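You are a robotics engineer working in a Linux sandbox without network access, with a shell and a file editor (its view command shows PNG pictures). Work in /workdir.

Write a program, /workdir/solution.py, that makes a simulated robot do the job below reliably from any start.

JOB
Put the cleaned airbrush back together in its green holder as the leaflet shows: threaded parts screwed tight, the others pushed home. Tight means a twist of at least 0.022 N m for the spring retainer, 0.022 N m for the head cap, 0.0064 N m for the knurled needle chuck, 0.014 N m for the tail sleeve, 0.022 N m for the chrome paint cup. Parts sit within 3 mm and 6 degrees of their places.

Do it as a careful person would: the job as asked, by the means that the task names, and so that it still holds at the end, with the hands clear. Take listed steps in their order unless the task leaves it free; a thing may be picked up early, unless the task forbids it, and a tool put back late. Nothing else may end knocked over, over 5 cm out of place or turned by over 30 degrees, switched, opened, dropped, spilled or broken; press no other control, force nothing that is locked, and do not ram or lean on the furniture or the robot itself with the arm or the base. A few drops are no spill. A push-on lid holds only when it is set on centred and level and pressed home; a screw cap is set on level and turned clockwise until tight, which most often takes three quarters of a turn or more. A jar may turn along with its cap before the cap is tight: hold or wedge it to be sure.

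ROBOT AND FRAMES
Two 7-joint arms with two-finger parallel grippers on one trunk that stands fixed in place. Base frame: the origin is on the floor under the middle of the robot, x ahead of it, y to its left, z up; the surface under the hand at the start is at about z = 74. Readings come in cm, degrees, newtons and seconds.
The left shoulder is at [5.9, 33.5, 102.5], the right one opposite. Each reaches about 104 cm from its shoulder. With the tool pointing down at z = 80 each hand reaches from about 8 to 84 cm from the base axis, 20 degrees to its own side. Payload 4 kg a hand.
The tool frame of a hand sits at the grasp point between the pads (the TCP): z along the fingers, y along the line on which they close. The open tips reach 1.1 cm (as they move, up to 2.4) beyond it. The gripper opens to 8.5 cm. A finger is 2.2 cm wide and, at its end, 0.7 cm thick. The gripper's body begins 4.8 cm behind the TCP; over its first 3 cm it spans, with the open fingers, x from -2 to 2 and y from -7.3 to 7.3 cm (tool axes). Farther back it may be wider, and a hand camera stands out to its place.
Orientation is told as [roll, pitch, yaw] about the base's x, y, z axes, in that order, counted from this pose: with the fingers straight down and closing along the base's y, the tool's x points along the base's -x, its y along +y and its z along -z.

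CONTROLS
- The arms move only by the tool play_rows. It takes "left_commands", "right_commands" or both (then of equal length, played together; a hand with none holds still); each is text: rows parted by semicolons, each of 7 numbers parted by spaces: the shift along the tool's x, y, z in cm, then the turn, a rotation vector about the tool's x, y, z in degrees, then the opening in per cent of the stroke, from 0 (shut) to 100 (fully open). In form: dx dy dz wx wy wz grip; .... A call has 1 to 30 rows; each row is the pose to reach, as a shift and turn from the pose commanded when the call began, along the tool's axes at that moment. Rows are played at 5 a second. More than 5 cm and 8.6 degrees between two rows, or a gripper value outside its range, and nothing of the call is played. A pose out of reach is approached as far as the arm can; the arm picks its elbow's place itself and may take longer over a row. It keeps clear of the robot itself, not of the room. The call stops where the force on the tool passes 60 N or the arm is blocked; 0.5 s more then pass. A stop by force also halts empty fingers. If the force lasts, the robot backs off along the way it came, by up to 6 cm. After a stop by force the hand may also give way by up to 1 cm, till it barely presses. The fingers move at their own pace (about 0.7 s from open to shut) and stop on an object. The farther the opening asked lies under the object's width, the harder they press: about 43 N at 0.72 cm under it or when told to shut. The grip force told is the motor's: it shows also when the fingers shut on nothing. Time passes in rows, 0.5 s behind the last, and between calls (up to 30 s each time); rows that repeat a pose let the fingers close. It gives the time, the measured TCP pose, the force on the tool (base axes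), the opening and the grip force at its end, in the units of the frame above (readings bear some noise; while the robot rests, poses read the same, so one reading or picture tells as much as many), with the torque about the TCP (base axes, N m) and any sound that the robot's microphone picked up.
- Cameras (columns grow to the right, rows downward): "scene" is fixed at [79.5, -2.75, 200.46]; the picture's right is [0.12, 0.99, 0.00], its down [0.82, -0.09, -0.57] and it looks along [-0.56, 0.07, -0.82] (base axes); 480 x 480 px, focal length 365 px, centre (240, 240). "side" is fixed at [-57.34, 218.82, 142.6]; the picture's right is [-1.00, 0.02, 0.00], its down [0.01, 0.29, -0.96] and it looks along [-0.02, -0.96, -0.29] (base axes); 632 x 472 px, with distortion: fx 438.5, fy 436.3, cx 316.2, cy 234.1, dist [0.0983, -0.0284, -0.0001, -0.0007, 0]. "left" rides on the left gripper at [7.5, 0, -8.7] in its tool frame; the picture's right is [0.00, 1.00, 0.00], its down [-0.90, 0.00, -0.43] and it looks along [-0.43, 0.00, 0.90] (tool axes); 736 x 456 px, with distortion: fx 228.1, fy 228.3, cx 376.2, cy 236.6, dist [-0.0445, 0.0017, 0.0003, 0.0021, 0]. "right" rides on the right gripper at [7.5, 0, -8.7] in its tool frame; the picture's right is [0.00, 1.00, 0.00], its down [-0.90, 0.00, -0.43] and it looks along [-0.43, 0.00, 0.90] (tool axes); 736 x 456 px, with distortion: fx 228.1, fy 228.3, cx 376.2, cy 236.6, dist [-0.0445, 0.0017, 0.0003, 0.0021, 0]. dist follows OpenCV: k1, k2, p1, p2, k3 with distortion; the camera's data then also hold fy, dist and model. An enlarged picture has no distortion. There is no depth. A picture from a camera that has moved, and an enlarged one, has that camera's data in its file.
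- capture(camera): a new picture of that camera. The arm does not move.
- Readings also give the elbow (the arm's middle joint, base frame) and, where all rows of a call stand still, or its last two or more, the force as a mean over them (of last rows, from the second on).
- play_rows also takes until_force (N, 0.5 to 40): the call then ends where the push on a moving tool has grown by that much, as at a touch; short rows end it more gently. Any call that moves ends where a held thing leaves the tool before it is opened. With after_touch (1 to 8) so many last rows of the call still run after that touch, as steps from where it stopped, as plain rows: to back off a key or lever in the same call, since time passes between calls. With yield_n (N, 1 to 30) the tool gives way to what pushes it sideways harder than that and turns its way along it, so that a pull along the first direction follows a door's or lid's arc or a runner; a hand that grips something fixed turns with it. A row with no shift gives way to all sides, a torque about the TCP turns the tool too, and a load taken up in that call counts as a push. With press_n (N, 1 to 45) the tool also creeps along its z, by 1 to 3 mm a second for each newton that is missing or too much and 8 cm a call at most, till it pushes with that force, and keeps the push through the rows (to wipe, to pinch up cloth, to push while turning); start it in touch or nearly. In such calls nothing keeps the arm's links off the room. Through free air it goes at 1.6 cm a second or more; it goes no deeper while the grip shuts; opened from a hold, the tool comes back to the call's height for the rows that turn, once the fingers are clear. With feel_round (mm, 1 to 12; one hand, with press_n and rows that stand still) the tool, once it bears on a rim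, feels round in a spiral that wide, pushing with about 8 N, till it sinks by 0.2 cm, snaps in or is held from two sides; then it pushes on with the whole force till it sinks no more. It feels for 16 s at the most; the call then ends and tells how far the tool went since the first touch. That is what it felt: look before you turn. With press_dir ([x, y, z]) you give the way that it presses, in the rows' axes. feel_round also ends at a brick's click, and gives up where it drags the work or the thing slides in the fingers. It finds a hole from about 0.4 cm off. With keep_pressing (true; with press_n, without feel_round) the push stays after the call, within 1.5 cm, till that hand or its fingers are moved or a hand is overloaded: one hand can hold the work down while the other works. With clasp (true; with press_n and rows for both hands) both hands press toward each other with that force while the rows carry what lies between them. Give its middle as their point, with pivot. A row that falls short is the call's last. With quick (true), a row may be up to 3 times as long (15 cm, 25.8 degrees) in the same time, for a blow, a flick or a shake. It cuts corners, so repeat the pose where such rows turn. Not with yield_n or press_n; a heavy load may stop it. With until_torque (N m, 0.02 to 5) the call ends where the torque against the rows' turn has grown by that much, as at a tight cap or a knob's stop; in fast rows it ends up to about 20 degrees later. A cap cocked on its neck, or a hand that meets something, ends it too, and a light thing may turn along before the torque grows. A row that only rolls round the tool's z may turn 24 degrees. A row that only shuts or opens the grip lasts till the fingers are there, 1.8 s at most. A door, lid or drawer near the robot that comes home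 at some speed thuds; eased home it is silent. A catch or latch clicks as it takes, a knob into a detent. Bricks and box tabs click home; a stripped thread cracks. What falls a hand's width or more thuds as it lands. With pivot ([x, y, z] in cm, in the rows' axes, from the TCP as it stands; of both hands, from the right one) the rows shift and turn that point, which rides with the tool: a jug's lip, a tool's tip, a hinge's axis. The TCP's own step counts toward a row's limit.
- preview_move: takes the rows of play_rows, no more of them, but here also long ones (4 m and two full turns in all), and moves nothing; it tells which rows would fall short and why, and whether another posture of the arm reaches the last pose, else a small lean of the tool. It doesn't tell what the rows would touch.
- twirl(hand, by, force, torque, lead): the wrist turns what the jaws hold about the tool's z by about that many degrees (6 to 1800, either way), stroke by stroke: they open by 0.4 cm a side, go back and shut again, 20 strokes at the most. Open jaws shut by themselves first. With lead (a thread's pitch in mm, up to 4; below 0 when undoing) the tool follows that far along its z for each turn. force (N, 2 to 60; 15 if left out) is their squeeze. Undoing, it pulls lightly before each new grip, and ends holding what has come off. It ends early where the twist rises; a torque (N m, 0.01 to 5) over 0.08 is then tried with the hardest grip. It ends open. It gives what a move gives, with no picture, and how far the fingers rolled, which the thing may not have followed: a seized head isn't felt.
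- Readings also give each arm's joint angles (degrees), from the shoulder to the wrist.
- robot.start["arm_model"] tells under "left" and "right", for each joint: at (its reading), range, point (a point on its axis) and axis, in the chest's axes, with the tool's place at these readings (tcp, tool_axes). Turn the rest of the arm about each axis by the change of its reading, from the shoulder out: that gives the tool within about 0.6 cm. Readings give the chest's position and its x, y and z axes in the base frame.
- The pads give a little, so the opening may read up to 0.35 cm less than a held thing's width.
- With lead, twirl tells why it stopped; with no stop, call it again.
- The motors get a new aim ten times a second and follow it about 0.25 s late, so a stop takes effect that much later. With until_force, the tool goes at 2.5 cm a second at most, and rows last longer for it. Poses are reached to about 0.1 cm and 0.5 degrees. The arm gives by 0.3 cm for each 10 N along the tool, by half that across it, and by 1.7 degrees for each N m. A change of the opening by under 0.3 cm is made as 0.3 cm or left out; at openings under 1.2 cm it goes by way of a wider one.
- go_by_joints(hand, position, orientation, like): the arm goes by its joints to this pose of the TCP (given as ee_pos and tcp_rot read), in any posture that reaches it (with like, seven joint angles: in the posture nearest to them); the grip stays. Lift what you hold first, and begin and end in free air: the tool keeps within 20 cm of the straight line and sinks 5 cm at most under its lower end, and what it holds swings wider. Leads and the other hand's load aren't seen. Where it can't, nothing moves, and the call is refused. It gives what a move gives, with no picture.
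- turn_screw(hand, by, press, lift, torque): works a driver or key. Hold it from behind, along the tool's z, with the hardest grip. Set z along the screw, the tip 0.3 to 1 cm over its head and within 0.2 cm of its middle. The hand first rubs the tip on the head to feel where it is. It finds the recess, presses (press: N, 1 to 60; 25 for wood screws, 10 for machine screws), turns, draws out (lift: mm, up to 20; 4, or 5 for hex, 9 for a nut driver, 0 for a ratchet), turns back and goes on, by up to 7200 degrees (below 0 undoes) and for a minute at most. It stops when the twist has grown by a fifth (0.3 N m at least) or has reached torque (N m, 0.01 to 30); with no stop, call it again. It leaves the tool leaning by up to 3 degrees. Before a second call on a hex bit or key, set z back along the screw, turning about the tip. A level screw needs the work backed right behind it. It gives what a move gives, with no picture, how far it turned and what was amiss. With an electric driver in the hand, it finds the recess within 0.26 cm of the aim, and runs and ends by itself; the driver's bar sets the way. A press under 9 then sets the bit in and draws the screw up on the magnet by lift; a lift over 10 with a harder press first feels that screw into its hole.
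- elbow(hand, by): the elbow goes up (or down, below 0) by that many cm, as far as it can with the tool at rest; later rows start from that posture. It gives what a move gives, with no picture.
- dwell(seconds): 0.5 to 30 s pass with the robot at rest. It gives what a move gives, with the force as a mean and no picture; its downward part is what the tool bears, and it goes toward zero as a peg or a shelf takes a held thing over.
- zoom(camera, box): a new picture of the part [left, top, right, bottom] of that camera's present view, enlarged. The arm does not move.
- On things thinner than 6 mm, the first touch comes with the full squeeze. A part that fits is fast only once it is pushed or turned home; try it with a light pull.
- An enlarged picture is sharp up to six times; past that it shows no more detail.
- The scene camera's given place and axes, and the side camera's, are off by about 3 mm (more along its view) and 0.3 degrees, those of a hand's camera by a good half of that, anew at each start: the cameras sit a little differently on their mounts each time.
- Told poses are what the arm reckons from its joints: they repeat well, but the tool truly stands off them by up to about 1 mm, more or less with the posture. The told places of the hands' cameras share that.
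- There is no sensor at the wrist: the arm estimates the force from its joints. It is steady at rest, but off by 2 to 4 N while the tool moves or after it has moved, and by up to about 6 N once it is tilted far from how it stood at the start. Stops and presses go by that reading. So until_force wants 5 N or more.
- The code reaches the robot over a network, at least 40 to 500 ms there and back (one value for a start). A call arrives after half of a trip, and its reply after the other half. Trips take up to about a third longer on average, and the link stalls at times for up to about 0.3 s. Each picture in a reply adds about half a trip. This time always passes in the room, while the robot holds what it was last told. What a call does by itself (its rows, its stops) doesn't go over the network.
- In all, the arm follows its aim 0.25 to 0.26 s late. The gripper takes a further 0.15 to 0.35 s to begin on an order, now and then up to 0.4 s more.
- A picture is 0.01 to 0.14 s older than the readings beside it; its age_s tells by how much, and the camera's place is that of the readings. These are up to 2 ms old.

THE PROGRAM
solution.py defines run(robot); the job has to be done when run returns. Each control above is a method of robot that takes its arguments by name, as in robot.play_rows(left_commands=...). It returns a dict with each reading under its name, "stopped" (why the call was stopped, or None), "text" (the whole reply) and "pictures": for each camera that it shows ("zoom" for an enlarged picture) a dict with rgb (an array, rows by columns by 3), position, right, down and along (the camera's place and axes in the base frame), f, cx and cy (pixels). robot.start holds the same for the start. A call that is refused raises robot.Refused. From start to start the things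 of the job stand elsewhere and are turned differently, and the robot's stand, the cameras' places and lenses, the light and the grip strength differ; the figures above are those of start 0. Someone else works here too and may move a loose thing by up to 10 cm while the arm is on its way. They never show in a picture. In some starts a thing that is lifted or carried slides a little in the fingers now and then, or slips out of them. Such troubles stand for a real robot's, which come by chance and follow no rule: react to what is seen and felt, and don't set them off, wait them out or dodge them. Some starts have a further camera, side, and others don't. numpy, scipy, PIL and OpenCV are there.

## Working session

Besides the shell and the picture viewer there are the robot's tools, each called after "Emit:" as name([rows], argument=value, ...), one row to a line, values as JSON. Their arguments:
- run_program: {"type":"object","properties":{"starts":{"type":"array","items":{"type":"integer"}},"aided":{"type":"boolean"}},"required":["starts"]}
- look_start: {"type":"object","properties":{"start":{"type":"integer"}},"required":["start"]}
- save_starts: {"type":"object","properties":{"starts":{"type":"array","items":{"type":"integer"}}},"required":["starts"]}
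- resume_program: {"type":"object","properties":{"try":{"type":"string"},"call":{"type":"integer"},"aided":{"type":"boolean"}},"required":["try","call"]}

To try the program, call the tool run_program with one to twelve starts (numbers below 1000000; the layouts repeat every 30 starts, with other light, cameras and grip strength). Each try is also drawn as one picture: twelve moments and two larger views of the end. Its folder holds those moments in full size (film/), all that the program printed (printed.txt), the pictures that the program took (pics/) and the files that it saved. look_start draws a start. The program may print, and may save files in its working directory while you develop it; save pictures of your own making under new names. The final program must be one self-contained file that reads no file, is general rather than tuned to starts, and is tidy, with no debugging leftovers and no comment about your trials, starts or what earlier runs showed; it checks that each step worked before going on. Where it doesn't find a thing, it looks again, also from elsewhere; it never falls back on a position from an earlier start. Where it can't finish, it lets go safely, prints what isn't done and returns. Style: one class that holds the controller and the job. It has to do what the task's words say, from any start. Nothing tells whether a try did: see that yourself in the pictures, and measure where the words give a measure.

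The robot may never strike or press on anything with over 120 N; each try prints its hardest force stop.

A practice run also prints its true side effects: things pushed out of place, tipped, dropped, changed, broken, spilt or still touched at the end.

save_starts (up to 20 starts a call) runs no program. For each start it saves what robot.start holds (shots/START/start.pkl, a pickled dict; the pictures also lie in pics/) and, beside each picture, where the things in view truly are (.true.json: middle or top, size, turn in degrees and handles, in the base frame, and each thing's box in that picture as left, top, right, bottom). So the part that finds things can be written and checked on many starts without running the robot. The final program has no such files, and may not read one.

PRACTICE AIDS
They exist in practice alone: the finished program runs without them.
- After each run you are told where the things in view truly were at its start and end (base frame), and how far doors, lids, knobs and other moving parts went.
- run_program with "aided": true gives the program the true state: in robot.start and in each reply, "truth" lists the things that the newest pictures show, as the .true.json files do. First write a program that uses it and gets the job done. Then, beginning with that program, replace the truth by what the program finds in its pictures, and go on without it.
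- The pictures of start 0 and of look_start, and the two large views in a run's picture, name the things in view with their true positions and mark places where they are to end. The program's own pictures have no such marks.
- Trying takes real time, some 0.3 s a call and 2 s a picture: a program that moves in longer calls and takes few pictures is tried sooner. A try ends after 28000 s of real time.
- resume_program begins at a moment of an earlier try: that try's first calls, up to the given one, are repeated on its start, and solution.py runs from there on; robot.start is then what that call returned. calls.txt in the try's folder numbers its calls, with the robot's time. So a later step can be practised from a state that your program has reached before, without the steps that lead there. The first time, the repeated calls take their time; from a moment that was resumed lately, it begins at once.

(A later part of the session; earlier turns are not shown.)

```bash
cd /workdir; cat src/10_motion.py
```

```text
class AirbrushJob:
    """The two arms, their cameras and the steps of the job."""

    def __init__(self, robot):
        self.robot = robot
        self.now = robot.start
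        self.aim = {h: self.pose(h) for h in HANDS}
        self.opening = {h: min(STROKE, self.width(h)) for h in HANDS}
        self.mount = {h: np.zeros(6) for h in HANDS}
        self.lens = {h: robot.start["pictures"][h] for h in HANDS}
        self.arm = {h: self.arm_sizes(h) for h in HANDS}
        self.snapped = False
        self.board = None
        self.table_edge = None
        self.loose = {}
        self.last_seen = {}
        self.refuted = []
        self.holding = {h: None for h in HANDS}
        self.steadying = None
        self.barrel = None
        self.watch_error = np.zeros(3)
        self.short = {}
        self.done = []

    # ------------------------------------------------------------------ readings

    def call(self, control, **arguments):
        reply = getattr(self.robot, control)(**arguments)
        if "left_ee_pos" in reply:
            if self.steadying:
                place = self.steadying + "_ee_pos"
                self.barrel = self.barrel[0] + reply[place] - self.now[place], self.barrel[1]
            self.now = reply
        self.last_seen.update({name: pose[0] for name, pose in self.loose.items()})
        self.last_seen.update({self.held(hand): self.pose(hand)[0] for hand in HANDS if self.held(hand)})
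        self.snapped |= any(line.startswith("heard") and ("snap" in line or "click" in line) for line in reply["text"].splitlines())
        return reply

    def pose(self, hand):
        rotation = Rotation.from_euler("xyz", self.now[hand + "_tcp_rot"], degrees=True)
        return np.array(self.now[hand + "_ee_pos"], float), rotation.as_matrix() @ TOOL_DOWN

    def width(self, hand):
        return self.now[hand + "_width"]

    def force(self, hand):
        return np.array(self.now.get(hand + "_mean force", self.now[hand + "_wrist_force"]), float)

    def held(self, hand):
        return self.holding[hand] and self.holding[hand][0]

    def hand_with(self, name):
        return next((hand for hand in HANDS if self.held(hand) == name), None)

    def held_pose(self, hand):
        return joined(self.pose(hand), self.holding[hand][1])

    def check_hold(self, hand):
        name = self.held(hand)
        if name and (self.width(hand) < 0.5 * self.holding[hand][2] or f"{hand} hand): the held thing left" in self.now["text"]):
            self.holding[hand] = None
            self.loose.pop(name, None)
            raise Trouble(f"the {name} has left the fingers")

    # ------------------------------------------------------------------ postures

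    def arm_sizes(self, hand):
        model = self.robot.start["arm_model"][hand]
        points = np.array(model["point"]) + self.robot.start["chest position"]
        tcp = np.array(model["tcp"]) + self.robot.start["chest position"]
        lengths = np.linalg.norm([points[3] - points[1], points[5] - points[3], tcp - points[5]], axis=1)
        tool = self.link_axes(hand, model["at"])[-1].T @ np.array(model["tool_axes"]).T
        return dict(shoulder=points[1], lengths=lengths, range=np.array(model["range"]), tool=np.round(tool))

    @staticmethod
    def link_axes(hand, joints):
        """The axes of the upper arm, the forearm and the hand."""
        q = np.array(joints, float) * [-SIDE[hand], 1, SIDE[hand], 1, SIDE[hand], 1, SIDE[hand]]
        upper = Rotation.from_euler("ZYZ", q[:3], degrees=True).as_matrix()
        fore = upper @ turn(Y, q[3])
        return upper, fore, fore @ Rotation.from_euler("ZYZ", q[4:], degrees=True).as_matrix()

    def arm_points(self, hand, joints):
        """Elbow, wrist and TCP, and the tool's axes."""
        arm, links = self.arm[hand], self.link_axes(hand, joints)
        steps = [axes[:, 2] * length for axes, length in zip(links, arm["lengths"])]
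        return arm["shoulder"] + np.cumsum(steps, axis=0), links[-1] @ arm["tool"]

    def postures(self, hand, place, axes):
        """Joint angles that reach a pose with the elbow high and the wrist bent back, each with a cost.

        With the wrist bent back, a level hand has its camera on top in the middle of the last joint's range.
        """
        arm, side = self.arm[hand], SIDE[hand]
        upper, fore, tool = arm["lengths"]
        line = place - axes[:, 2] * tool - arm["shoulder"]
        span = np.linalg.norm(line)
        cosine = (span ** 2 - upper ** 2 - fore ** 2) / (2 * upper * fore)
        if abs(cosine) > 0.97:
            return []
        along = (span ** 2 + upper ** 2 - fore ** 2) / (2 * span)
        high = frame(line, Z)[:, 0] * np.sqrt(upper ** 2 - along ** 2)
        middle = self.board[0][1] if self.board else 0
        found = []
        for swivel in range(-60, 61, 5):
            elbow = unit(line) * along + turn(line, swivel) @ high
            x, y, z = arm["shoulder"] + elbow
            to_mast = np.hypot(x - MAST_AT, max(0, side * y))
            if z < 100 or side * (y - middle) > ELBOW_ROOM or to_mast < 13:
                continue
            first = frame(elbow, line - elbow)
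            second = first @ turn(Y, np.degrees(np.arccos(cosine)))
            wrist = self.zyz(second.T @ axes @ arm["tool"].T) * [1, -1, 1] + [180, 0, 180]
            q = np.r_[self.zyz(first), np.degrees(np.arccos(cosine)), wrist]
            q = (q * [-side, 1, side, 1, side, 1, side] + 180) % 360 - 180
            margin = np.minimum(q - arm["range"][:, 0], arm["range"][:, 1] - q)
            if margin.min() > 1 and q[4] > 0:
                cost = (swivel / 40) ** 2 + np.sum(np.maximum(0, 1 - margin / 35) ** 2) * 4 + max(0, 1 + q[5] / 25) * 2
                found.append((cost + max(0, 20 - to_mast) / 3, q))
        return found

    @staticmethod
    def zyz(m):
        return np.degrees([np.arctan2(m[1, 2], m[0, 2]), np.arccos(np.clip(m[2, 2], -1, 1)), np.arctan2(m[2, 1], -m[2, 0])])

    def joints(self, hand):
        return np.array(self.now[hand + "_joint angles"], float)

    def best_posture(self, hand, place, axes, roll=0):
        """The cheapest posture, with room to roll the tool that far either way."""
        options = [(cost + np.abs(q - self.joints(hand)).max() / 300, tuple(q))
                   for cost, q in self.postures(hand, place, axes) if abs(q[6]) + roll < 172]
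        return min(options) if options else (np.inf, None)

    # -------------------------------------------------------------------- moving

    def play(self, hand, poses, opening=None, **options):
        """Plays poses given in the base frame. Tells whether a touch or twist ended them."""
        if opening is not None:
            self.opening[hand] = float(np.clip(opening, 0, STROKE))
        for first in range(0, len(poses), 30):
            (place, axes), batch = self.aim[hand], poses[first:first + 30]
            rows = [[*(axes.T @ (p - place)), *Rotation.from_matrix(axes.T @ r).as_rotvec(degrees=True),
                     self.opening[hand] / STROKE * 100] for p, r in batch]
            text = ";".join(" ".join(f"{value:.4f}" for value in row) for row in rows)
            reply = self.call("play_rows", **{hand + "_commands": text}, **options)
            short = f"{hand} hand out of reach" in reply["text"]
            if short or reply["stopped"] or "press_n" in options:
                self.aim[hand] = self.pose(hand)
            else:
                self.aim[hand] = batch[-1]
            self.check_hold(hand)
            if short:
                raise Trouble(f"the {hand} hand can't reach its aim")
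            if reply["stopped"]:
                if "as was asked" not in reply["stopped"] and "feel_round" not in options:
                    raise Trouble(reply["stopped"])
                return True
        return False

    def move(self, hand, place=None, axes=None, opening=None, step=3.0, swing=8.0, rest=0, **options):
        """A straight move with at most step and swing a row, then rows at rest. Faster turns would walk the elbow outward."""
        start, start_axes = self.aim[hand]
        place = start if place is None else np.array(place, float)
        axes = start_axes if axes is None else axes
        rotation = Rotation.from_matrix(start_axes.T @ axes).as_rotvec(degrees=True)
        count = int(np.ceil(max(np.linalg.norm(place - start) / step, np.linalg.norm(rotation) / swing, 1e-6)))
        shares = list(np.arange(1, count + 1) / count) + [1.0] * rest
        poses = [(start + (place - start) * s, start_axes @ Rotation.from_rotvec(rotation * s, degrees=True).as_matrix())
                 for s in shares]
        return self.play(hand, poses, opening, **options)

    def settle(self, hand, place, axes=None, within=0.05, step=1.0):
        """Goes to a pose in free air and trims the aim till the readings agree with it."""
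        place = np.array(place, float)
        axes = self.aim[hand][1] if axes is None else axes
        self.move(hand, place, axes, step=step, rest=2)
        for _ in range(5):
            at, at_axes = self.pose(hand)
            slant = Rotation.from_matrix(axes @ at_axes.T)
            if np.linalg.norm(place - at) <= within and np.degrees(slant.magnitude()) < 0.35:
                break
            aim, aim_axes = self.aim[hand]
            self.move(hand, aim + 0.7 * (place - at), Rotation.from_rotvec(slant.as_rotvec() * 0.7).as_matrix() @ aim_axes, rest=2)

    def hop(self, hand, posture, pose=None):
        """One move by the joints into a posture. Tells whether the robot found a way."""
        points, axes = self.arm_points(hand, posture)
        place, axes = pose or (points[2], axes)
        with warnings.catch_warnings():
            warnings.simplefilter("ignore")
            angles = Rotation.from_matrix(axes @ TOOL_DOWN).as_euler("xyz", degrees=True)
        try:
            reply = self.call("go_by_joints", hand=hand, position=place.tolist(), orientation=angles.tolist(),
                              like=[float(q) for q in posture])
        except self.robot.Refused:
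            return False
        self.aim[hand] = self.pose(hand) if reply["stopped"] else (place, axes)
        self.check_hold(hand)
        if reply["stopped"]:
            raise Trouble(reply["stopped"])
        return True

    def travel(self, hand, place, axes, roll=0, splits=2):
        """Goes through free air by the joints, by way of the middle where the tool would sag or stray."""
        place = np.array(place, float)
        posture = self.best_posture(hand, place, axes, roll)[1]
        if posture is None:
            raise Trouble(f"no posture of the {hand} arm reaches {np.round(place)}")
        (start, start_axes), here = self.pose(hand), self.joints(hand)
        shares = np.linspace(0, 1, 9)[:, None]
        path = np.array([self.arm_points(hand, q)[0][2] for q in here + (posture - here) * shares])
        stray = path - start - (place - start) * shares
        halfway = (start + place) / 2, self.arm_points(hand, (here + posture) / 2)[1]
        splits *= self.best_posture(hand, *halfway)[1] is not None
        if not splits or (np.linalg.norm(stray, axis=1).max() < 12 and stray[:, 2].min() > -3):
            if self.hop(hand, posture, (place, axes)):
                return
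        if splits:
            self.travel(hand, *halfway, splits=splits - 1)
            self.travel(hand, place, axes, roll, splits - 1)
        else:
            self.move(hand, place, axes)

    def bend_wrists_back(self):
        """Parts the hands, straightens each wrist high above the table and bends it the other way."""
        places = {hand: np.array([36.0, 26.0 * SIDE[hand], 104.0]) for hand in HANDS}
        backs = {hand: np.array(self.best_posture(hand, places[hand], TOOL_DOWN)[1]) for hand in HANDS}
        ahead = {}
        for hand in sorted(HANDS, key=lambda hand: -SIDE[hand] * self.pose(hand)[0][1]):
            if self.joints(hand)[5] > 0:
                ahead[hand] = backs[hand] * [1, 1, 1, 1, 1, -1, 1] - [0, 0, 0, 0, 180, 0, 180]
                ahead[hand][6] = np.clip((ahead[hand][6] + 180) % 360 - 180, -165, 165)
                self.hop(hand, ahead[hand])
        for hand in HANDS:
            if hand in ahead:
                self.hop(hand, np.r_[ahead[hand][:5], 25, ahead[hand][6]])
                self.hop(hand, np.r_[backs[hand][:5], -25, backs[hand][6]])
            if not self.hop(hand, backs[hand], (places[hand], TOOL_DOWN)):
                raise Trouble(f"the {hand} wrist can't be bent back")

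    def clear_height(self, hand, axes):
        """The TCP's height for travelling: the higher, the more the tool points down."""
        return CLEAR_HEIGHT - axes[2, 2] * (7 if self.held(hand) == "needle" else 1)

    def in_reach(self, hand, place, axes):
        """This place, or one a little further out where the arm can't fold far enough."""
        options = [place + ahead * X for ahead in range(8)]
        return next((option for option in options if self.best_posture(hand, option - 0.5 * X, axes)[1]), place)

    def over(self, hand, place, axes):
        return self.in_reach(hand, np.r_[place[:2], max(place[2], self.clear_height(hand, axes))], axes)

    def rise(self, hand):
        place, axes = self.aim[hand]
        if place[2] < self.clear_height(hand, axes) - 0.5:
            self.move(hand, self.over(hand, place, axes), step=2.0)

    def reach(self, hand, place, axes, roll=0):
        """Goes up, over everything, and down to a pose."""
        self.rise(hand)
        above = self.over(hand, place, axes)
        self.travel(hand, above, axes, roll)
        if np.any(above != place):
            self.move(hand, place, axes, step=2.0)

    def shift(self, hand, by, **options):
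        return self.move(hand, self.aim[hand][0] + by, **options)

    def set_opening(self, hand, opening):
        self.move(hand, opening=opening)

    # ------------------------------------------------------------------- cameras

    def mounted(self, hand, place, axes, mount=None):
        """A hand camera's told place and axes, corrected for how it sits on its mount."""
        mount = self.mount[hand] if mount is None else mount
        return place + axes @ mount[:3], axes @ Rotation.from_rotvec(mount[3:], degrees=True).as_matrix()

    def as_view(self, hand, picture):
        told = np.array(picture["position"], float), frame(picture["along"], picture["right"])
        place, axes = self.mounted(hand, *told)
        hiding = [piece for h in HANDS for piece in placed(fingers(self.width(h)), *self.pose(h))]
        return dict(rgb=picture["rgb"], place=place, axes=axes, told=told, dist=picture.get("dist"),
                    hand=hand, hiding=hiding, tools={h: self.pose(h) for h in HANDS}, edges={},
                    focal=np.array([picture["f"], picture.get("fy", picture["f"])]),
                    centre=np.array([picture["cx"], picture["cy"]]))

    @staticmethod
    def project(view, points):
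        local = (np.asarray(points, float) - view["place"]) @ view["axes"]
        flat = local[..., :2] / np.maximum(local[..., 2:], 1e-3)
        if view["dist"] is not None:
            k1, k2, p1, p2, k3 = view["dist"]
            x, y = flat[..., 0], flat[..., 1]
            r2 = x * x + y * y
            radial = 1 + r2 * (k1 + r2 * (k2 + r2 * k3))
            flat = np.stack([x * radial + 2 * p1 * x * y + p2 * (r2 + 2 * x * x),
                             y * radial + p1 * (r2 + 2 * y * y) + 2 * p2 * x * y], axis=-1)
        return flat * view["focal"] + view["centre"]

    def look(self, hand, point=None, times=6.0):
        """A picture of a hand's camera: the whole, or enlarged around a point."""
        if point is None:
            return self.as_view(hand, self.call("capture", camera=hand)["pictures"][hand])
        place, axes = self.pose(hand)
        lens = dict(self.lens[hand], position=place + axes @ CAMERA_AT,
                    right=axes @ CAMERA_AXES[:, 0], along=axes @ CAMERA_AXES[:, 2])
        size = np.array(lens["rgb"].shape[1::-1])
        half = size / times / 2
        middle = np.clip(self.project(self.as_view(hand, lens), point), half, size - half)
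        box = [int(round(value)) for value in (*(middle - half), *(middle + half))]
        return self.as_view(hand, self.call("zoom", camera=hand, box=box)["pictures"]["zoom"])
```

```bash
cd /workdir; cat src/40_handling.py
```

```text
    # ------------------------------------------------------------------ handling
    # A grip is a pose of the tool together with the width that the fingers meet there.

    def obstacles(self, hand, without):
        other = OTHER[hand]
        near = self.steadying == other or self.held(other) == without
        hand_there = placed(fingers(self.width(other)) + HAND_BODY, *self.pose(other)) if near else []
        return skin(self.scenery(without) + hand_there, 0.4)

    def room(self, obstacles, place, axes, opening):
        """How far a hand at this pose stays from things, from what they stand on and from the leaflet."""
        local = (obstacles - place) @ axes
        gaps = [np.linalg.norm(np.maximum(np.abs(local - piece["at"]) - piece["half"], 0), axis=1).min()
                for piece in fingers(opening) + HAND_BODY]
        corners = place + BODY_CORNERS @ axes.T
        u, _, height = self.board_place(corners).T
        return min(*gaps, (corners[:, 2] - self.ground(corners)).min(), (LEAFLET_FOOT + LEAFLET_LEAN * height - u).min())

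    @staticmethod
    def opening_for(width):
        return min(STROKE, max(1.5, width + 1.1))

    def best_grip(self, hands, name, grips, then=lambda hand, place, axes: 0):
        """The hand and the grip with the most room and the easiest postures; then gives the cost of what follows."""
        options = []
        for hand in hands:
            obstacles = self.obstacles(hand, name)
            for grip in grips:
                place, axes, width = grip
                room = min(self.room(obstacles, place - axes[:, 2] * back, axes, self.opening_for(width)) for back in (0, 2, 4))
                if room > 0.15:
                    cost = self.best_posture(hand, place, axes)[0] + self.best_posture(hand, self.over(hand, place, axes), axes)[0]
                    cost += 6 * max(0, 1.2 - room) + (1 + axes[2, 2]) * 10
                    if cost < np.inf:
                        options.append((cost + then(hand, place, axes), hand, grip))
        cost, hand, grip = min(options, key=lambda option: option[0], default=(np.inf, None, None))
        return (hand, grip) if cost < np.inf else (None, None)

    def stands_up(self, name):
        return angle_between(self.loose[name][1][:, 2], Z) < 45

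    def grips_from_behind(self, name, height):
        at, axes = self.loose[name]
        back, width = axes[:, 2], girth(name, height + 0.15, height + 5)
        return [(at + back * (height + tip_reach(width)), turn(back, spin) @ frame(-back, -X), width) for spin in range(0, 360, 15)]

    def grips_across(self, name, reach):
        """Grips from above on a part that lies, with the pads reaching that far from its leading end."""
        at, axes = self.loose[name]
        back, width = axes[:, 2], girth(name, reach - 2.2, reach)
        end = at + back * reach
        if back[2] < -0.85:
            return [(end - back * tip_reach(width), turn(back, spin) @ frame(back, -X), width) for spin in range(0, 360, 15)]
        side = unit(np.cross(Z, back))
        grips = [(end - back * tip_reach(width), frame(back, sign * Z), width) for sign in (1, -1) if back[2] < -0.5]
        for lean in (0, -15, 15, -30, 30):
            z = turn(side, lean) @ -Z
            x = frame(z, back)[:, 0]
            tip = end - 1.1 * x + 0.9 * z
            corners = tip + lattice(np.array([1.1 * x, (self.opening_for(width) / 2 + 0.7) * side]), (1, 1))
            tip += z * max(0, (self.ground(corners) - 0.15 + min(0.2, width / 5) - corners[:, 2]).max()) / z[2]
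            if abs(z @ back) < 0.65 and (tip - end + 0.3 * back) @ z > min(0.35, 0.45 * width):
                grips += [(tip - z * tip_reach(width), frame(z, sign * x), width) for sign in (1, -1)]
        return grips

    def grips_on_middle(self, name):
        """Grips that will do for moving a part: across it or end to end, leaning far enough to reach under things."""
        at, axes = self.loose[name]
        points, grips = at + skin(MODELS[name], 0.1) @ axes.T, []
        middle = (points.min(axis=0) + points.max(axis=0)) / 2
        if abs(axes[2, 2]) > 0.95:
            ways = [turn(Z, spin) @ X for spin in range(0, 180, 15)]
        else:
            ways = frame(Z, axes[:, 2]).T[int(length_of(name) > 3):2]
        for way in ways:
            for lean in (0, -25, 25, -45, 45, -55, 55):
                z, width = turn(way, lean) @ -Z, np.ptp(points @ way)
                x = np.cross(way, z)
                tip = np.r_[middle[:2], self.ground(middle) + 0.05] + 1.1 * x * np.sign(np.round(x[2], 3))
                grips += [(tip - z * tip_reach(width), frame(z, sign * x), width) for sign in (1, -1)]
        return grips

    def look_round(self, hand, point, swing=38, times=6):
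        """Two pictures of a point, with the hand rolled to either side."""
        axes, views = self.aim[hand][1], []
        rolled = SIDE[hand] * self.joints(hand)[6]
        middle = np.clip(rolled, swing - 160, 160 - swing) - rolled
        for roll in (middle - swing, middle + swing):
            self.move(hand, axes=axes @ turn(Z, roll), rest=2)
            views.append(self.look(hand, point, times))
        self.move(hand, axes=axes)
        return views

    def locate(self, name, views, near=None, closely=False):
        """Renews a thing's pose from close views (the needle's near a point); it counts as lost if they don't show it."""
        at, axes = self.loose[name]
        views = self.among(views, at, self.scenery(name))
        if name in ("holder", "barrel"):
            shifts, turns = [X, Y, 0.35 * Z], [4 * Z]
        elif self.on_stand(name):
            shifts, turns = [0.8 * X, 0.8 * Y, 0.35 * Z], []
        else:
            shifts, turns = [0.8 * X, 0.8 * Y, 0.6 * Z], across(axes[:, 2], 14)
            views = self.without_borders(views)
        tool = views[0]["tools"][views[0]["hand"]][1]
        if closely:
            shifts, turns = 0.3 * tool.T[:2], []
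        if name == "needle":
            views = [dict(view, near=(near, 3.0)) for view in views]
            shifts, turns = (shifts[1:] if closely else across(axes[:, 2], 0.8)), np.array(turns) / 5
        at, axes, score = self.fit(views, self.model(name), at, axes, shifts, turns)
        if score < CLEAR[name] * (0.7 if closely else 1):
            self.give_up_place(name, f"the {name} is not where it was")
        if name in PARTS and angle_between(axes[:, 2], Z) < 5:
            at, axes = at + (axes[:, 2] - Z) * length_of(name) / 2, UPRIGHT
        self.loose[name] = at, axes

    def close_in(self, hand, name, grip, grips):
        """Looks at a thing from two sides, puts the open fingers round it and looks again. Gives the grip's width."""
        place, axes, width = grip
        tips = place + axes[:, 2] * tip_reach(width)
        outside = skin(placed(self.model(name), *self.loose[name]))
        obstacles, above = self.obstacles(hand, name), ((tips - outside) @ axes[:, 2]).max() + 2.0
        for more in range(6):
            hover = place - axes[:, 2] * (above + more)
            if min(self.room(obstacles, hover, axes @ turn(Z, roll), self.opening_for(width)) for roll in (-38, 38)) > 0.2:
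                break
        self.reach(hand, hover - axes[:, 2] * 5 * (axes[2, 2] > -0.5), axes)
        self.move(hand, hover, opening=self.opening_for(width), step=1.5)
        middle = tips if name == "needle" else (outside.min(axis=0) + outside.max(axis=0)) / 2
        times = 6 if name in PARTS else 3
        self.locate(name, self.look_round(hand, middle, times=times), tips)

        def renewed():
            return min(grips(), key=lambda option: np.linalg.norm(option[1] - axes), default=grip)

        place, axes, width = renewed()
        self.move(hand, place + axes[:, 2] * ((hover - place) @ axes[:, 2]), axes, rest=1)
        if self.move(hand, place, step=0.5, until_force=12):
            del self.loose[name]
            raise Trouble(f"the fingers meet something at the {name}")
        self.settle(hand, place, within=0.1)
        self.locate(name, [self.look(hand, middle, times)], tips, closely=True)
        place, axes, width = renewed()
        self.settle(hand, place, axes)
        if width < 0.5 and axes[2, 2] < -0.8 and not self.stands_up(name) and not self.hand_with(name):
            self.shift(hand, -0.5 * Z, step=0.04, until_force=5)
            self.shift(hand, 0.05 * Z, rest=1)
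        return width

    def squeeze(self, hand, name, width):
        self.move(hand, opening=0, rest=2)
        found = self.width(hand)
        if not 0.8 * width - 0.03 < found < width + 0.15:
            self.set_opening(hand, self.opening_for(width))
            raise (Trouble if found > 0.05 else Missed)(f"the fingers meet {found:.2f} cm on the {name}, not {width:.2f}")

    def grasp(self, hand, name, grip, grips):
        self.release_barrel(hand)
        try:
            self.squeeze(hand, name, self.close_in(hand, name, grip, grips))
        except Missed as missed:
            self.give_up_place(name, str(missed))
        at, axes = within(self.pose(hand), self.loose.pop(name))
        self.holding[hand] = name, (at * [1, name == "barrel", 1], axes), self.width(hand)

    def lift(self, hand, height, step=0.3):
        self.shift(hand, height * Z, step=step, rest=1)

    def let_go(self, hand, back):
        """Opens the fingers and draws the hand back along itself."""
        self.set_opening(hand, self.opening_for(self.width(hand)))
        self.holding[hand] = None
        self.shift(hand, -back * self.aim[hand][1][:, 2], step=0.8)

    def swing_to(self, hand, place, degrees=0.0):
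        """Carries a thing level to a place, turning it about the upright by that much."""
        start, axes = self.aim[hand]
        count = int(max(np.linalg.norm(place - start) / 1.2, abs(degrees) / 6)) + 1
        shares = np.arange(1, count + 1) / count
        self.play(hand, [(start + (place - start) * share, turn(Z, degrees * share) @ axes) for share in shares])

    def moved_to(self, name, pose, spot, degrees=0.0):
        """A thing's pose once it is turned that far about the upright and rests with its middle at a spot of the board."""
        axes = turn(Z, degrees) @ pose[1]
        points = skin(MODELS[name]) @ axes.T
        middle = (points.min(axis=0) + points.max(axis=0)) / 2
        return self.on_board(*spot) - [*middle[:2], points[:, 2].min()], axes

    def free_spots(self, name, spots):
        others = self.board_place(skin(self.scenery(name)))[:, :2]
        return [spot for spot in spots if np.linalg.norm(others - spot, axis=1).min() > 4.5]

    def carry(self, name, grips, spots, degrees=lambda axes: 0.0):
        """Moves a thing to the first of these spots that one hand reaches; degrees gives its turn from its axes."""
        for spot in spots:
            def then(hand, place, axes):
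                pose = self.loose[name]
                end = joined(self.moved_to(name, pose, spot, degrees(pose[1])), within(pose, (place, axes)))
                return self.best_posture(hand, *end)[0] + abs(heading(end[1][:, 0]) - heading(axes[:, 0])) / 60

            hand, grip = self.best_grip([hand for hand in HANDS if not self.held(hand)], name, grips(), then)
            if hand:
                break
        else:
            self.give_up_place(name, f"no hand can move the {name}")
        self.step_aside(OTHER[hand])
        self.grasp(hand, name, grip, grips)
        if grip[1][2, 2] > -0.95:
            self.shift(hand, -6 * grip[1][:, 2], step=0.4)
        self.put_down(hand, spot, degrees(self.held_pose(hand)[1]))

    def put_down(self, hand, spot, degrees=0.0):
        """Takes what a hand holds across the board and then along it, just clear of things, and sets it down."""
        name, start = self.held(hand), self.aim[hand][0]
        goal = self.moved_to(name, self.held_pose(hand), spot, degrees)
        end = joined(goal, undone(self.holding[hand][1]))[0]
        turning = min(degrees + np.array([-360, 0, 360]), key=lambda by: abs(SIDE[hand] * self.joints(hand)[6] - by))
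        corner = self.on_board(self.board_place(end)[0], self.board_place(start)[1])[:2]
        path = np.r_[np.linspace(start[:2], corner, 20), np.linspace(corner, end[:2], 20)]
        others = skin(self.scenery(name))
        near = spatial.distance.cdist(others[:, :2], path).min(axis=1) < np.where(name == "holder", 4.3, 5.5)
        near |= np.linalg.norm(others[:, :2] - corner, axis=1) < 7.2
        height = max(start[2], end[2] + others[near, 2].max(initial=BOARD_TOP) - BOARD_TOP + 1.0)
        self.lift(hand, height - start[2])
        self.swing_to(hand, np.r_[corner, height])
        self.swing_to(hand, np.r_[corner, height], turning)
        self.swing_to(hand, np.r_[end[:2], height])
        self.move(hand, end + 0.6 * Z, step=0.6, rest=1)
        self.move(hand, end - 0.3 * Z, step=0.1, until_force=7)
        self.loose[name] = np.r_[self.held_pose(hand)[0][:2], goal[0][2]], goal[1]
        self.let_go(hand, 7 if name == "holder" else 4)

    def put_elsewhere(self, name, spots):
        def grips():
            if self.stands_up(name):
                return self.grips_from_behind(name, GRIPS[name][0])
            return self.grips_across(name, 3.6 if name == "cup" else GRIPS[name][1])

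        def any_grips():
            return self.grips_on_middle(name)

        def usable():
            return next((kind for kind in (grips, any_grips) if self.best_grip(HANDS, name, kind())[0]), None)

        at, (holder, axes) = self.loose[name][0], self.loose["holder"]
        if not usable() and 0 < np.max(np.abs((at - holder) @ axes)[:2] - FOOT_SIZE[:2] / 2) < 5 and "cup" not in self.short:
            self.move_holder(self.loading_place(holder), axes[:, 1])
        self.carry(name, usable() or grips, self.free_spots(name, spots))

    @staticmethod
    def passing_height(name, held, width):
        """How near to a part's leading end other fingers come while these hold it by its front."""
        pad = lattice(np.array([1.1 * X, 2 * Z]), (11, 20)) + (tip_reach(width) - 2) * Z
        local = (pad - held[0]) @ held[1]
        covered = local[np.hypot(local[:, 0], local[:, 1]) < 1.15, 2].max()
        return max(FIRST_NEEDLE_GRIP if name == "needle" else GRIPS[name][0], covered + 0.1)

    def passing(self, giver, name, held, width):
        """The best way to hold a part out for the other hand: its cost and the giver's pose."""
        taker, options = OTHER[giver], []
        back, height = SIDE[taker] * Y, self.passing_height(name, held, width)
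        if height > length_of(name) - 0.45:
            return np.inf, None
        obstacles, level = skin(self.scenery(name), 0.4), frame(-back, Z)
        for u, above in ((-2, 15), (5, 15), (-2, 20)):
            at = self.on_board(u, 0, above)
            take = at + back * (height + 2.4)
            if min(self.room(obstacles, take + back * step, level, 3) for step in (0, 8)) < 2.2:
                continue
            for roll in range(0, 360, 30):
                give = joined((at, turn(back, roll) @ frame(back, Z)), undone(held))
                if give[1][2, 2] > 0.1 or (cost := self.best_posture(giver, *give)[0]) == np.inf:
                    continue
                body = skin(placed(HAND_BODY, *give), 0.4)
                rooms = [self.room(body, take + back * step, level @ turn(Z, swing), 3) for step, swing in ((0, 0), (2.5, -40), (2.5, 40))]
                if min(*rooms, self.room(obstacles, *give, 3)) > 1.0:
                    options.append((cost + self.best_posture(taker, take, level, 40)[0] + above / 4 + 10 * height, give))
        return min(options, key=lambda option: option[0], default=(np.inf, None))

    def hand_over(self, giver):
        """Holds a part out by its front, and the other hand takes it from behind."""
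        taker, name = OTHER[giver], self.held(giver)
        cost, give = self.passing(giver, *self.holding[giver])
        if cost == np.inf:
            raise Trouble(f"the hands can't pass the {name}")
        self.step_aside(taker)
        self.reach(giver, *give)
        self.loose[name] = self.held_pose(giver)
        height = self.passing_height(*self.holding[giver])

        def grips():
            place, axes, width = self.grips_from_behind(name, height)[0]
            return [(place, frame(axes[:, 2], Z), width)]

        self.grasp(taker, name, grips()[0], grips)
        self.let_go(giver, 4)
        self.shift(taker, 4 * SIDE[taker] * Y, step=1.0)
        self.step_aside(giver)

    def pick_up(self, name, hands):
        """Lifts a part: from behind with one of these hands if it stands, else by its front with the other one."""
        if self.stands_up(name):
            pickers = hands

            def grips():
                return self.grips_from_behind(name, FIRST_NEEDLE_GRIP if name == "needle" else GRIPS[name][0])
        else:
            pickers = [OTHER[hand] for hand in hands]

            def grips():
                return self.grips_across(name, GRIPS[name][1])

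        def then(hand, place, axes):
            held = within((place, axes), self.loose[name])
            return 0 if held[1][2, 2] < -0.9 else self.passing(hand, name, held, grips()[0][2])[0]

        hand, grip = self.best_grip(pickers, name, grips(), then)
        if not hand:
            self.put_elsewhere(name, SPARE_PLACES)
            raise Trouble(f"the {name} had to be moved first")
        other = OTHER[hand]
        if self.steadying != other or not self.on_stand(name) or np.linalg.norm((self.aim[other][0] - grip[0])[:2]) < 22:
            self.step_aside(other)
        self.grasp(hand, name, grip, grips)
        self.lift(hand, 5.5 if name == "needle" else 2.0, 0.25)
        return hand

    def take(self, name, hands):
        """Gets a part into one of these hands, held from behind. Gives that hand."""
        hand = self.hand_with(name) or self.pick_up(name, hands)
        if self.holding[hand][1][1][2, 2] < -0.8:
            return hand
        self.hand_over(hand)
        return OTHER[hand]
```

```bash
cd /workdir; cat dev/dbg.py dev/e4.py dev/lg.sh dev/mk.sh; ls runs/057_start0 | head -30
```

```text
import pickle, sys, types, time, base64, zlib, traceback, os
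np.set_printoptions(precision=2, suppress=True, linewidth=200)
L, R = HANDS; LIMIT = 4700
KEY = dict(holder='airbrush holder', barrel='barrel', cup='chrome', lid='cup lid', trigger='trigger', tube='needle tube', spring='return spring', retainer='retainer', nozzle='nozzle', cap='head cap', needle='long needle', chuck='chuck', tail='tail sleeve')
STATE = ('aim', 'opening', 'mount', 'snapped', 'board', 'table_edge', 'loose', 'refuted', 'last_seen', 'watch_error', 'holding', 'steadying', 'barrel', 'short', 'done')
class Dev(AirbrushJob):
    ncall = 0; nfit = 0; depth = 0; KEEP = True
    def __init__(s, robot):
        if 'arm_model' not in robot.start: robot.start['arm_model'] = ARM_MODEL
        robot.start.setdefault('pictures', {})
        for h in HANDS:
            if h not in robot.start['pictures']:
                robot.start['pictures'][h] = dict(LENS, rgb=np.zeros((456, 736, 3), np.uint8))
        s.truth = {}; s.t0 = time.time(); s.log = open('log.txt', 'w') if hasattr(robot, 'play_rows') else sys.stdout
        super().__init__(robot)
    def p(s, *a): print('  ' * s.depth + '#%d' % s.ncall, *a, file=s.log, flush=True)
    def call(s, control, **kw):
        if time.time() - s.t0 > LIMIT: raise SystemError('time is up')
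        try: r = super().call(control, **kw)
        except s.robot.Refused as e: s.p('REFUSED', control, e, kw if control == 'go_by_joints' else ''); raise
        finally: s.ncall += 1
        for t in r.get('truth', []): s.truth[t['name']] = t
        if control not in ('zoom', 'capture'):
            out = [l for l in r['text'].split('\n') if l and not l.startswith(('t:', 'left_', 'right_', 'chest', 'left joints allow', 'right joints allow', 'stops so far', 'hardest press', 'head pan')) and 'as was asked' not in l and l not in ('fingers rolled: 80.0', 'strokes: 1')]
            if out: s.p('>>', ' | '.join(out)[:300])
        return r
    def say(s, h, tag='', q=False):
        N = s.now; s.p(tag, h[0], N[h + '_ee_pos'], 'F', np.round(s.force(h), 1), 'w', N[h + '_width'], round(N[h + '_finger_force']), *([N[h + '_tcp_rot'], np.round(N[h + '_joint angles'])] if q else []))
    def shot(s, h, P, times=6, name=None):
        v = s.look(h, P, times)
        if name:
            cv2.imwrite(name + '.png', v['rgb'][:, :, ::-1]); pickle.dump((v, dict(s.truth), {k: s.pose(k) for k in HANDS}), open(name + '.pkl', 'wb'))
        return v
    def true(s, name):
        t = [t for k, t in s.truth.items() if KEY[name] in k]
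        return t and 'true %s y%.0f t%.0f' % (t[0]['centre'], t[0]['yaw'], t[0]['tilt']) or ''
    def mid(s, name, pose):
        o = skin(MODELS[name]); a, x = pose
        return '%s t%.1f h%.1f' % (a + x @ (o.min(0) + o.max(0)) / 2, angle_between(x[:, 2], Z), heading(x[:, 2] if name in PARTS else x[:, 1]))
    def fit(s, views, model, at, axes, *a, **k):
        t = time.process_time(); r = super().fit(views, model, at, axes, *a, **k); who = sys._getframe(1).f_code.co_name
        if who not in ('recognise', 'overview', 'reconcile') and s.log is not sys.stdout:
            s.nfit += 1; s.p('fit%d' % s.nfit, who, 's%.2f' % r[2], 'by', r[0] - at, Rotation.from_matrix(r[1] @ axes.T).as_rotvec(degrees=True).round(1), '%.1fs' % (time.process_time() - t))
            if s.KEEP:
                V = [dict(v, edges={}, rgb=cv2.imencode('.jpg', v['rgb'], [1, 97])[1]) for v in views]
                open(f'fit{s.nfit}.pkz', 'wb').write(zlib.compress(pickle.dumps((V, model, at, axes, a, k, r)), 1))
        return r
    def checkpoint(s, tag):
        pickle.dump({k: getattr(s, k) for k in STATE if hasattr(s, k)} | dict(ncall=s.ncall), open(f'state_{s.ncall}.pkl', 'wb')); s.p('== state', tag, 'real %.0f cpu %.0f sim %.0f' % (time.time() - s.t0, time.process_time(), s.now['t']), s.now['left_elbow'], s.now['right_elbow'])
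    def restore(s):
        if 'SAVED' in globals(): s.__dict__.update(pickle.loads(zlib.decompress(base64.b64decode(SAVED))))
        return 'SAVED' in globals()
def traced(name, after=None, point=False):
    def f(s, *a, **k):
        if point: s.checkpoint(name)
        s.p(name, *[x for x in a if isinstance(x, (str, int, float))]); s.depth += 1
        try:
            r = getattr(AirbrushJob, name)(s, *a, **k)
            if after: after(s, r, *a)
            return r
        except Trouble as t:
            if not hasattr(t, 'told'):
                t.told = 1; s.p('TROUBLE', t, [f.name for f in traceback.extract_tb(t.__traceback__) if f.name != 'f'][-4:])
                for h in HANDS: s.say(h, '', 1)
            raise
        finally: s.depth -= 1
    if hasattr(AirbrushJob, name): setattr(Dev, name, f)
traced('recognise', lambda s, R, *a: [s.p('->', r[0], 's%.2f' % r[2], s.mid(r[0], r[1]), s.true(r[0])) for r in sorted(R, key=lambda r: -r[2])[:1]] or s.p('-> none at', a[1], s.true(a[0][0])))
traced('back_on_stand', lambda s, r, *a: s.p('-> s%.2f' % r[2], s.true(r[0])))
traced('locate', lambda s, r, n, *a: s.p('->', s.mid(n, s.loose[n]), s.true(n)))
traced('squeeze', lambda s, r, h, *a: s.say(h, '->', 1))
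traced('measure_held', lambda s, r, h, *a: s.p('-> in hand', s.holding[h][1][0], s.holding[h][1][1][:, 2], s.mid(s.held(h), s.held_pose(h)), s.true(s.held(h))))
traced('creep', lambda s, r, h, n, g, l, f: s.p('-> push %.1f short %.2f' % (r, s.held_short(h, n)), s.pose(h)[0], 'dF', (s.force(h) - f).round(1), 'w', s.width(h)))
traced('measure_short', lambda s, r, h, n: s.p('-> short %.2f' % s.short[n], s.mid(n, s.seat_pose(n, s.short[n])), s.true(n), 'barrel', s.barrel[0], s.true('barrel')))
for n in ('find', 'put_elsewhere', 'move_holder', 'seat_barrel', 'fit_part', 'hand_over', 'line_up', 'enter', 'push_home', 'screw_tight', 'grip_again', 'steady_barrel', 'watch'): traced(n, point=True)
for n in ('take', 'pick_up', 'sight', 'slide_in', 'grasp', 'put_down', 'recover', 'set_up', 'get_ready'): traced(n)
LIMIT = 8400; ATTEMPTS = 4
def run(robot):
    j = Dev(robot); j.restore()
    try:
        if not j.board: j.attempt(j.get_ready)
        j.attempt(j.set_up)
        for name in SEATS:
            if name in j.done: continue
            try: j.attempt(j.set_up, lambda: j.fit_part(name)); j.done.append(name)
            except Trouble:
                j.p('GAVE UP', name)
                if name not in j.short: j.loose[name] = j.on_board(10, 70), UPRIGHT
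        j.recover(False)
    except BaseException as e:
        j.p(repr(e) if isinstance(e, SystemError) else traceback.format_exc()); print(repr(e)[:80])
    print('not done', [n for n in SEATS if n not in j.done]); j.checkpoint('end')
#!/bin/bash
# usage: lg.sh run from to
awk -v a=$2 -v b=$3 '{n=$1; sub("#","",n); if (n+0>=a && n+0<=b) print}' /workdir/runs/$1/log.txt | grep -v "recognise\|set_up\|move_holder$\|== state\|take \|pick_up\| locate [a-z]*$\|strokes: 2$\| sight [lr]\|measure_held [lr]\| creep [lr]\|squeeze" | cut -c1-190 | sed 's/^ *//'
#!/bin/bash
# usage: mk.sh main.py [state.pkl]
cd /workdir; cat src/[0-8]*.py dev/consts.py dev/dbg.py "$1" > solution.py
if [ -n "$2" ]; then python3 -c "
import zlib,base64,sys;print('SAVED = %r' % base64.b64encode(zlib.compress(open('$2','rb').read())).decode())" >> solution.py; fi
python3 -m py_compile solution.py; python3 -m pyflakes solution.py 2>/dev/null | head
calls.txt
film
film.png
fit1.pkz
fit10.pkz
fit100.pkz
fit101.pkz
fit102.pkz
fit103.pkz
fit104.pkz
fit105.pkz
fit106.pkz
fit107.pkz
fit108.pkz
fit109.pkz
fit11.pkz
fit110.pkz
fit111.pkz
fit112.pkz
fit113.pkz
fit114.pkz
fit115.pkz
fit116.pkz
fit117.pkz
fit118.pkz
fit119.pkz
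fit12.pkz
fit120.pkz
fit121.pkz
fit122.pkz
```

```bash
cd /workdir; for s in 0 2 3 4 6 8 9 11 14 15 17 19; do echo "== $s $(tail -1 runs/057_start$s/log.txt | cut -c1-80)"; grep -h "TROUBLE\|GAVE UP" runs/057_start$s/log.txt | sed 's/^ *//; s/TROUBLE //; s/\[.*//' | cut -c1-60 | tr '\n' ';' ; echo; done
```

```text
== 0 #1552 == state end real 8400 cpu 353 sim 3011 [4.9, -3.79, 123.0] [21.01, -22.1,
#169 the barrel doesn't go into the holder ;#336 the tube hung askew in the fingers ;#353 the tube is not where it was ;#719 the retainer doesn't go in ;#903 the retainer isn't on the barrel ;#920 no hand can move the retainer ;#954 no hand can move the retainer ;#954 GAVE UP retainer;#1199 the fingers meet 0.00 cm on the needle, not 0.14 ;#1232 the needle is not where it was ;#1249 the needle is not where it was ;#1272 the needle is not where it was ;#1274 GAVE UP needle;#1337 the chuck isn't on the barrel ;#1363 no hand can move the chuck ;#1406 the chuck is not where it was ;#1462 no hand can move the chuck ;#1462 GAVE UP chuck;#1533 the fingers meet 0.00 cm on the tail, not 1.32 ;
== 2 #1358 == state end real 8401 cpu 167 sim 2668 [15.31, 15.29, 139.51] [21.71, -24
#238 the tube hung askew in the fingers ;#623 the retainer doesn't go in ;#786 the retainer isn't on the barrel ;#1071 the nozzle doesn't go in ;#1205 the nozzle doesn't go in ;#1333 the nozzle doesn't go in ;
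== 3 #1393 == state end real 8431 cpu 266 sim 3204 [11.2, 12.99, 139.21] [44.71, -44.
#283 the tube has left the fingers ;#359 the tube is not where it was ;#415 no hand can move the tube ;#478 the tube is not where it was ;#480 GAVE UP tube;#632 stopped in row 3 (right hand): the arm was blocked (upp;#784 the nozzle doesn't go in ;#912 the nozzle doesn't go in ;#1124 the nozzle doesn't go in ;#1141 GAVE UP nozzle;
== 4 #1807 == state end real 8405 cpu 2462 sim 4988 [12.3, 12.19, 138.62] [11.09, -16
#296 the tube hung askew in the fingers ;#576 the nozzle has left the fingers ;#617 the nozzle is not where it was ;#686 the nozzle is not where it was ;#777 the nozzle is not where it was ;#779 GAVE UP nozzle;#788 the holder is not where it was ;#880 the fingers meet 0.00 cm on the barrel, not 1.30 ;#897 the fingers meet 0.00 cm on the barrel, not 1.30 ;#953 the fingers meet 0.00 cm on the barrel, not 1.30 ;#965 GAVE UP cap;#991 the holder is not where it was ;#1046 the holder is not where it was ;#1093 not to be found: holder ;#1149 not to be found: holder ;#1149 GAVE UP needle;#1189 not to be found: holder ;#1229 not to be found: holder ;#1269 not to be found: holder ;#1309 not to be found: holder ;#1309 GAVE UP chuck;#1349 not to be found: holder ;#1391 not to be found: holder ;#1433 not to be found: holder ;#1473 not to be found: holder ;#1473 GAVE UP tail;#1519 not to be found: holder ;#1565 not to be found: holder ;#1613 not to be found: holder ;#1661 not to be found: holder ;#1661 GAVE UP cup;#1711 not to be found: holder ;#1761 not to be found: holder ;
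== 6 #1386 == state end real 8406 cpu 355 sim 3250 [13.3, 14.6, 139.59] [46.38, -30.4
#513 the nozzle isn't on the barrel ;#574 no hand can move the nozzle ;#637 the nozzle is not where it was ;#702 the nozzle is not where it was ;#704 GAVE UP nozzle;#776 the cap isn't on the barrel ;#827 the cap had to be moved first ;
== 8 #1242 == state end real 7412 cpu 212 sim 2871 [34.8, 54.09, 124.7] [9.19, -10.78
#289 the tube hung askew in the fingers ;#306 the tube is not where it was ;#879 stopped in row 2 (right hand): the arm was blocked (upp;#1014 stopped in row 7 (right hand): the arm was blocked (up;
== 9 #1631 == state end real 8402 cpu 1616 sim 3934 [20.49, 15.69, 138.02] [20.5, -16
#538 the nozzle isn't on the barrel ;#599 no hand can move the nozzle ;#653 not to be found: nozzle ;#716 the nozzle is not where it was ;#718 GAVE UP nozzle;#791 the cap isn't on the barrel ;#1094 the fingers meet 0.00 cm on the needle, not 0.14 ;#1138 the needle had to be moved first ;#1169 the fingers meet 0.00 cm on the needle, not 0.14 ;#1169 the fingers meet 0.00 cm on the needle, not 0.14 ;#1177 no hand can move the needle ;#1177 GAVE UP needle;#1202 the holder is not where it was ;#1239 the holder is not where it was ;#1266 not to be found: holder ;#1324 not to be found: holder ;#1324 GAVE UP chuck;#1358 not to be found: holder ;#1390 not to be found: holder ;#1424 not to be found: holder ;#1456 not to be found: holder ;#1456 GAVE UP tail;#1498 not to be found: holder ;#1542 not to be found: holder ;#1582 not to be found: holder ;#1624 not to be found: holder ;#1624 GAVE UP cup;
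== 11 #1009 == state end real 6817 cpu 167 sim 2593 [11.81, 13.61, 139.4] [40.79, -43.

== 14 #1235 == state end real 8404 cpu 264 sim 2774 [8.0, 10.92, 138.3] [47.61, -38.8,
#546 the retainer doesn't go in ;#739 the nozzle isn't on the barrel ;#765 no hand can move the nozzle ;#817 no hand can move the nozzle ;#904 the nozzle is not where it was ;#906 GAVE UP nozzle;
== 15 #1373 == state end real 8414 cpu 201 sim 2912 [14.4, 11.62, 137.7] [41.79, -52.7
#254 the seat of the tube doesn't show ;#287 the seat of the tube doesn't show ;#321 the tube doesn't show in the fingers ;#567 stopped in row 3 (right hand): the arm was blocked (upp;#711 the nozzle doesn't go in ;#835 the nozzle doesn't go in ;#1016 the nozzle doesn't go in ;#1034 GAVE UP nozzle;
== 17 #1141 == state end real 8400 cpu 192 sim 2853 [17.28, 10.0, 135.83] [47.2, -32.7
#738 the nozzle doesn't go in ;#802 the nozzle isn't on the barrel ;#836 the nozzle is not where it was ;#901 the nozzle is not where it was ;#903 GAVE UP nozzle;
== 19 #1009 == state end real 7216 cpu 178 sim 2386 [8.3, 18.39, 141.9] [42.39, -41.4,
#836 the cup is not where it was ;
```

```bash
cd /workdir; cat src/50_holder.py
```

```text
    # ------------------------------------------------------ the holder and barrel

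    def clear_the_way(self):
        """Sets the cup and its lid aside if they lie where the holder or the hands have to go."""
        for name in ("cup", "lid"):
            if name not in self.loose:
                continue
            at, axes = self.loose[name]
            u, v, _ = self.board_place(at + axes[:, 2] * length_of(name) / 2)
            to_stands = min(np.hypot(u - place[0], v - place[1]) for place, *_ in STANDS.values())
            if u < -3.0 or abs(v) < 10 or to_stands < 4.5:
                self.put_elsewhere(name, PARKING)

    def move_holder(self, spot, front):
        """Carries the holder by its socket to a spot of the board, till it stands there with its front that way."""
        def degrees(axes):
            return (heading(front) - heading(axes[:, 1]) + 180) % 360 - 180

        def grips():
            at, axes = self.loose["holder"]
            return [(at + axes @ [0, 0.3, 6.2], frame(-Z, sign * axes[:, 1]), 2.0) for sign in (1, -1)]

        at, axes = self.loose["holder"]
        if np.linalg.norm(at - self.on_board(*spot)) > 1.8 or abs(degrees(axes)) > 3:
            self.carry("holder", grips, [spot], degrees)

    def grips_on_barrel(self, leans):
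        """Grips on the ends of the lying barrel, with the hand leaning over its top."""
        at, axes = self.loose["barrel"]
        grips = []
        for lean in np.radians(leans):
            z = -np.cos(lean) * Z - np.sin(lean) * axes[:, 2]
            x = frame(z, -axes[:, 2])[:, 0]
            tip = at + 0.8 * axes[:, 1] + 0.4 * z + x * 1.2 * np.sin(lean)
            grips += [(tip - z * tip_reach(7.6), frame(z, sign * x), 7.6) for sign in (1, -1)]
        return grips

    def loading_place(self, away_from):
        return max(LOADING_PLACES, key=lambda spot: np.linalg.norm(self.on_board(*spot) - away_from))

    def turn_barrel(self):
        """Lays the barrel along the board, away from the holder."""
        def grips():
            at, axes = self.loose["barrel"]
            rear = at - 1.8 * axes[:, 1] + (tip_reach(1.3) - 0.55) * Z
            return [(rear, frame(-Z, sign * axes[:, 1]), 1.3) for sign in (1, -1)] + self.grips_on_barrel([0])

        self.carry("barrel", grips, [self.loading_place(self.loose["holder"][0])], lambda axes: -heading(axes[:, 2]))

    def barrel_seat(self, above=0.0):
        return joined(self.loose["holder"], ((BARREL_HEIGHT + above) * Z, UPRIGHT))

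    def take_barrel(self):
        """Turns the holder to suit the nearer hand, which then takes the lying barrel by its ends."""
        at, axes = self.loose["barrel"]
        hand = "left" if at[1] > 0 else "right"
        loading = LOADING_PLACES[int(np.linalg.norm(at - self.on_board(*LOADING_PLACES[0])) < 9.5)]
        self.move_holder(loading, -X * SIDE[hand] * np.sign(axes[2, 0]))

        def grips():
            return self.grips_on_barrel([40, 35, 30, 25])

        def then(hand, place, axes):
            end = joined(self.barrel_seat(), within(self.loose["barrel"], (place, axes)))
            room = self.room(self.obstacles(hand, "barrel"), *end, 7.6)
            return self.best_posture(hand, *end)[0] + 20 * (1 + end[1][2, 2]) + (np.inf if room < 0.2 else 0)

        grip = self.best_grip([hand], "barrel", grips(), then)[1]
        if not grip:
            self.turn_barrel()
            raise Trouble("the barrel had to be turned first")
        self.step_aside(OTHER[hand], 24)
        self.grasp(hand, "barrel", grip, grips)
        self.lift(hand, 2.0)
        return hand

    def seat_barrel(self):
        """Turns the barrel's stem down and lowers it into the holder's socket."""
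        hand = self.hand_with("barrel") or self.take_barrel()

        def tool(above):
            return joined(self.barrel_seat(above), undone(self.holding[hand][1]))

        def views():
            at = self.barrel_seat()[0]
            return [self.look(hand, at + Z, 2.5), self.look(OTHER[hand], at, 5)]

        self.step_aside(OTHER[hand], 24)
        self.reach(hand, *tool(7))
        self.move(hand, *tool(4), step=0.8, rest=2)
        seen, carried = views(), placed(BARREL, *self.held_pose(hand), False)
        self.locate("holder", self.among(seen, self.barrel_seat()[0], carried))
        holder = placed(HOLDER, *self.loose["holder"])
        seen = [self.agreeing(view, holder, carried) for view in seen]
        self.measure_held(hand, self.among(seen, self.barrel_seat()[0], holder), [0.9 * X, 0.9 * Z], [20 * Y])
        self.settle(hand, *tool(2.2), step=0.5)
        self.shift(hand, -0.2 * Z, step=0.1, rest=1)
        self.shift(hand, -2.3 * Z, step=0.1, until_force=6)
        if self.held_pose(hand)[0][2] > self.barrel_seat(0.6)[0][2]:
            raise Trouble("the barrel doesn't go into the holder")
        self.let_go(hand, 4)
        at, axes = self.barrel_seat()
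        seen = [self.agreeing(view, holder, placed(BARREL, at, axes, False)) for view in views()]
        found, found_axes, score = self.fit(self.among(seen, at, holder), BARREL, at, axes, 0.5 * axes.T, 6 * axes.T[:2])
        if score < 0.7 * CLEAR["barrel"] or found[2] > at[2] + 0.35:
            raise Trouble("the barrel doesn't sit in the holder")
        self.barrel = found, found_axes

    def steady_barrel(self, hand):
        """Holds the barrel from above, with the camera looking at the end where the other hand works."""
        if self.steadying == hand:
            return

        def grips():
            at, axes = self.loose["holder"]
            return [(at + axes @ [0, 0.5, BARREL_HEIGHT + 1.85], frame(-Z, -SIDE[hand] * axes[:, 1]), 1.3)]

        self.squeeze(hand, "barrel", self.close_in(hand, "holder", grips()[0], grips))
        self.steadying = hand
        axes = self.pose(hand)[1]
        self.barrel = self.barrel_seat()[0], frame(Z, np.cross(-SIDE[hand] * axes[:, 0], Z))

    def release_barrel(self, hand):
        if self.steadying == hand:
            self.steadying = None
            self.let_go(hand, 5)

    def watch(self, hand, name):
        """Brings a hand's camera to where it sees an upright seat from the side."""
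        self.release_barrel(hand)
        at, axes = self.loose["holder"]
        way = SIDE[hand] * axes[:, 1]
        place, tool = at + axes @ SEATS[name][0] * [1, 1, 0] + 10.5 * way + 10.3 * Z, frame(-way, Z)
        self.reach(hand, self.in_reach(hand, place + 4 * way, tool), tool)
        self.locate("holder", [self.look(hand, at + 5 * Z, 4)])
        self.barrel = self.barrel_seat()
        self.move(hand, self.in_reach(hand, place, tool), step=2.0, rest=1)
```

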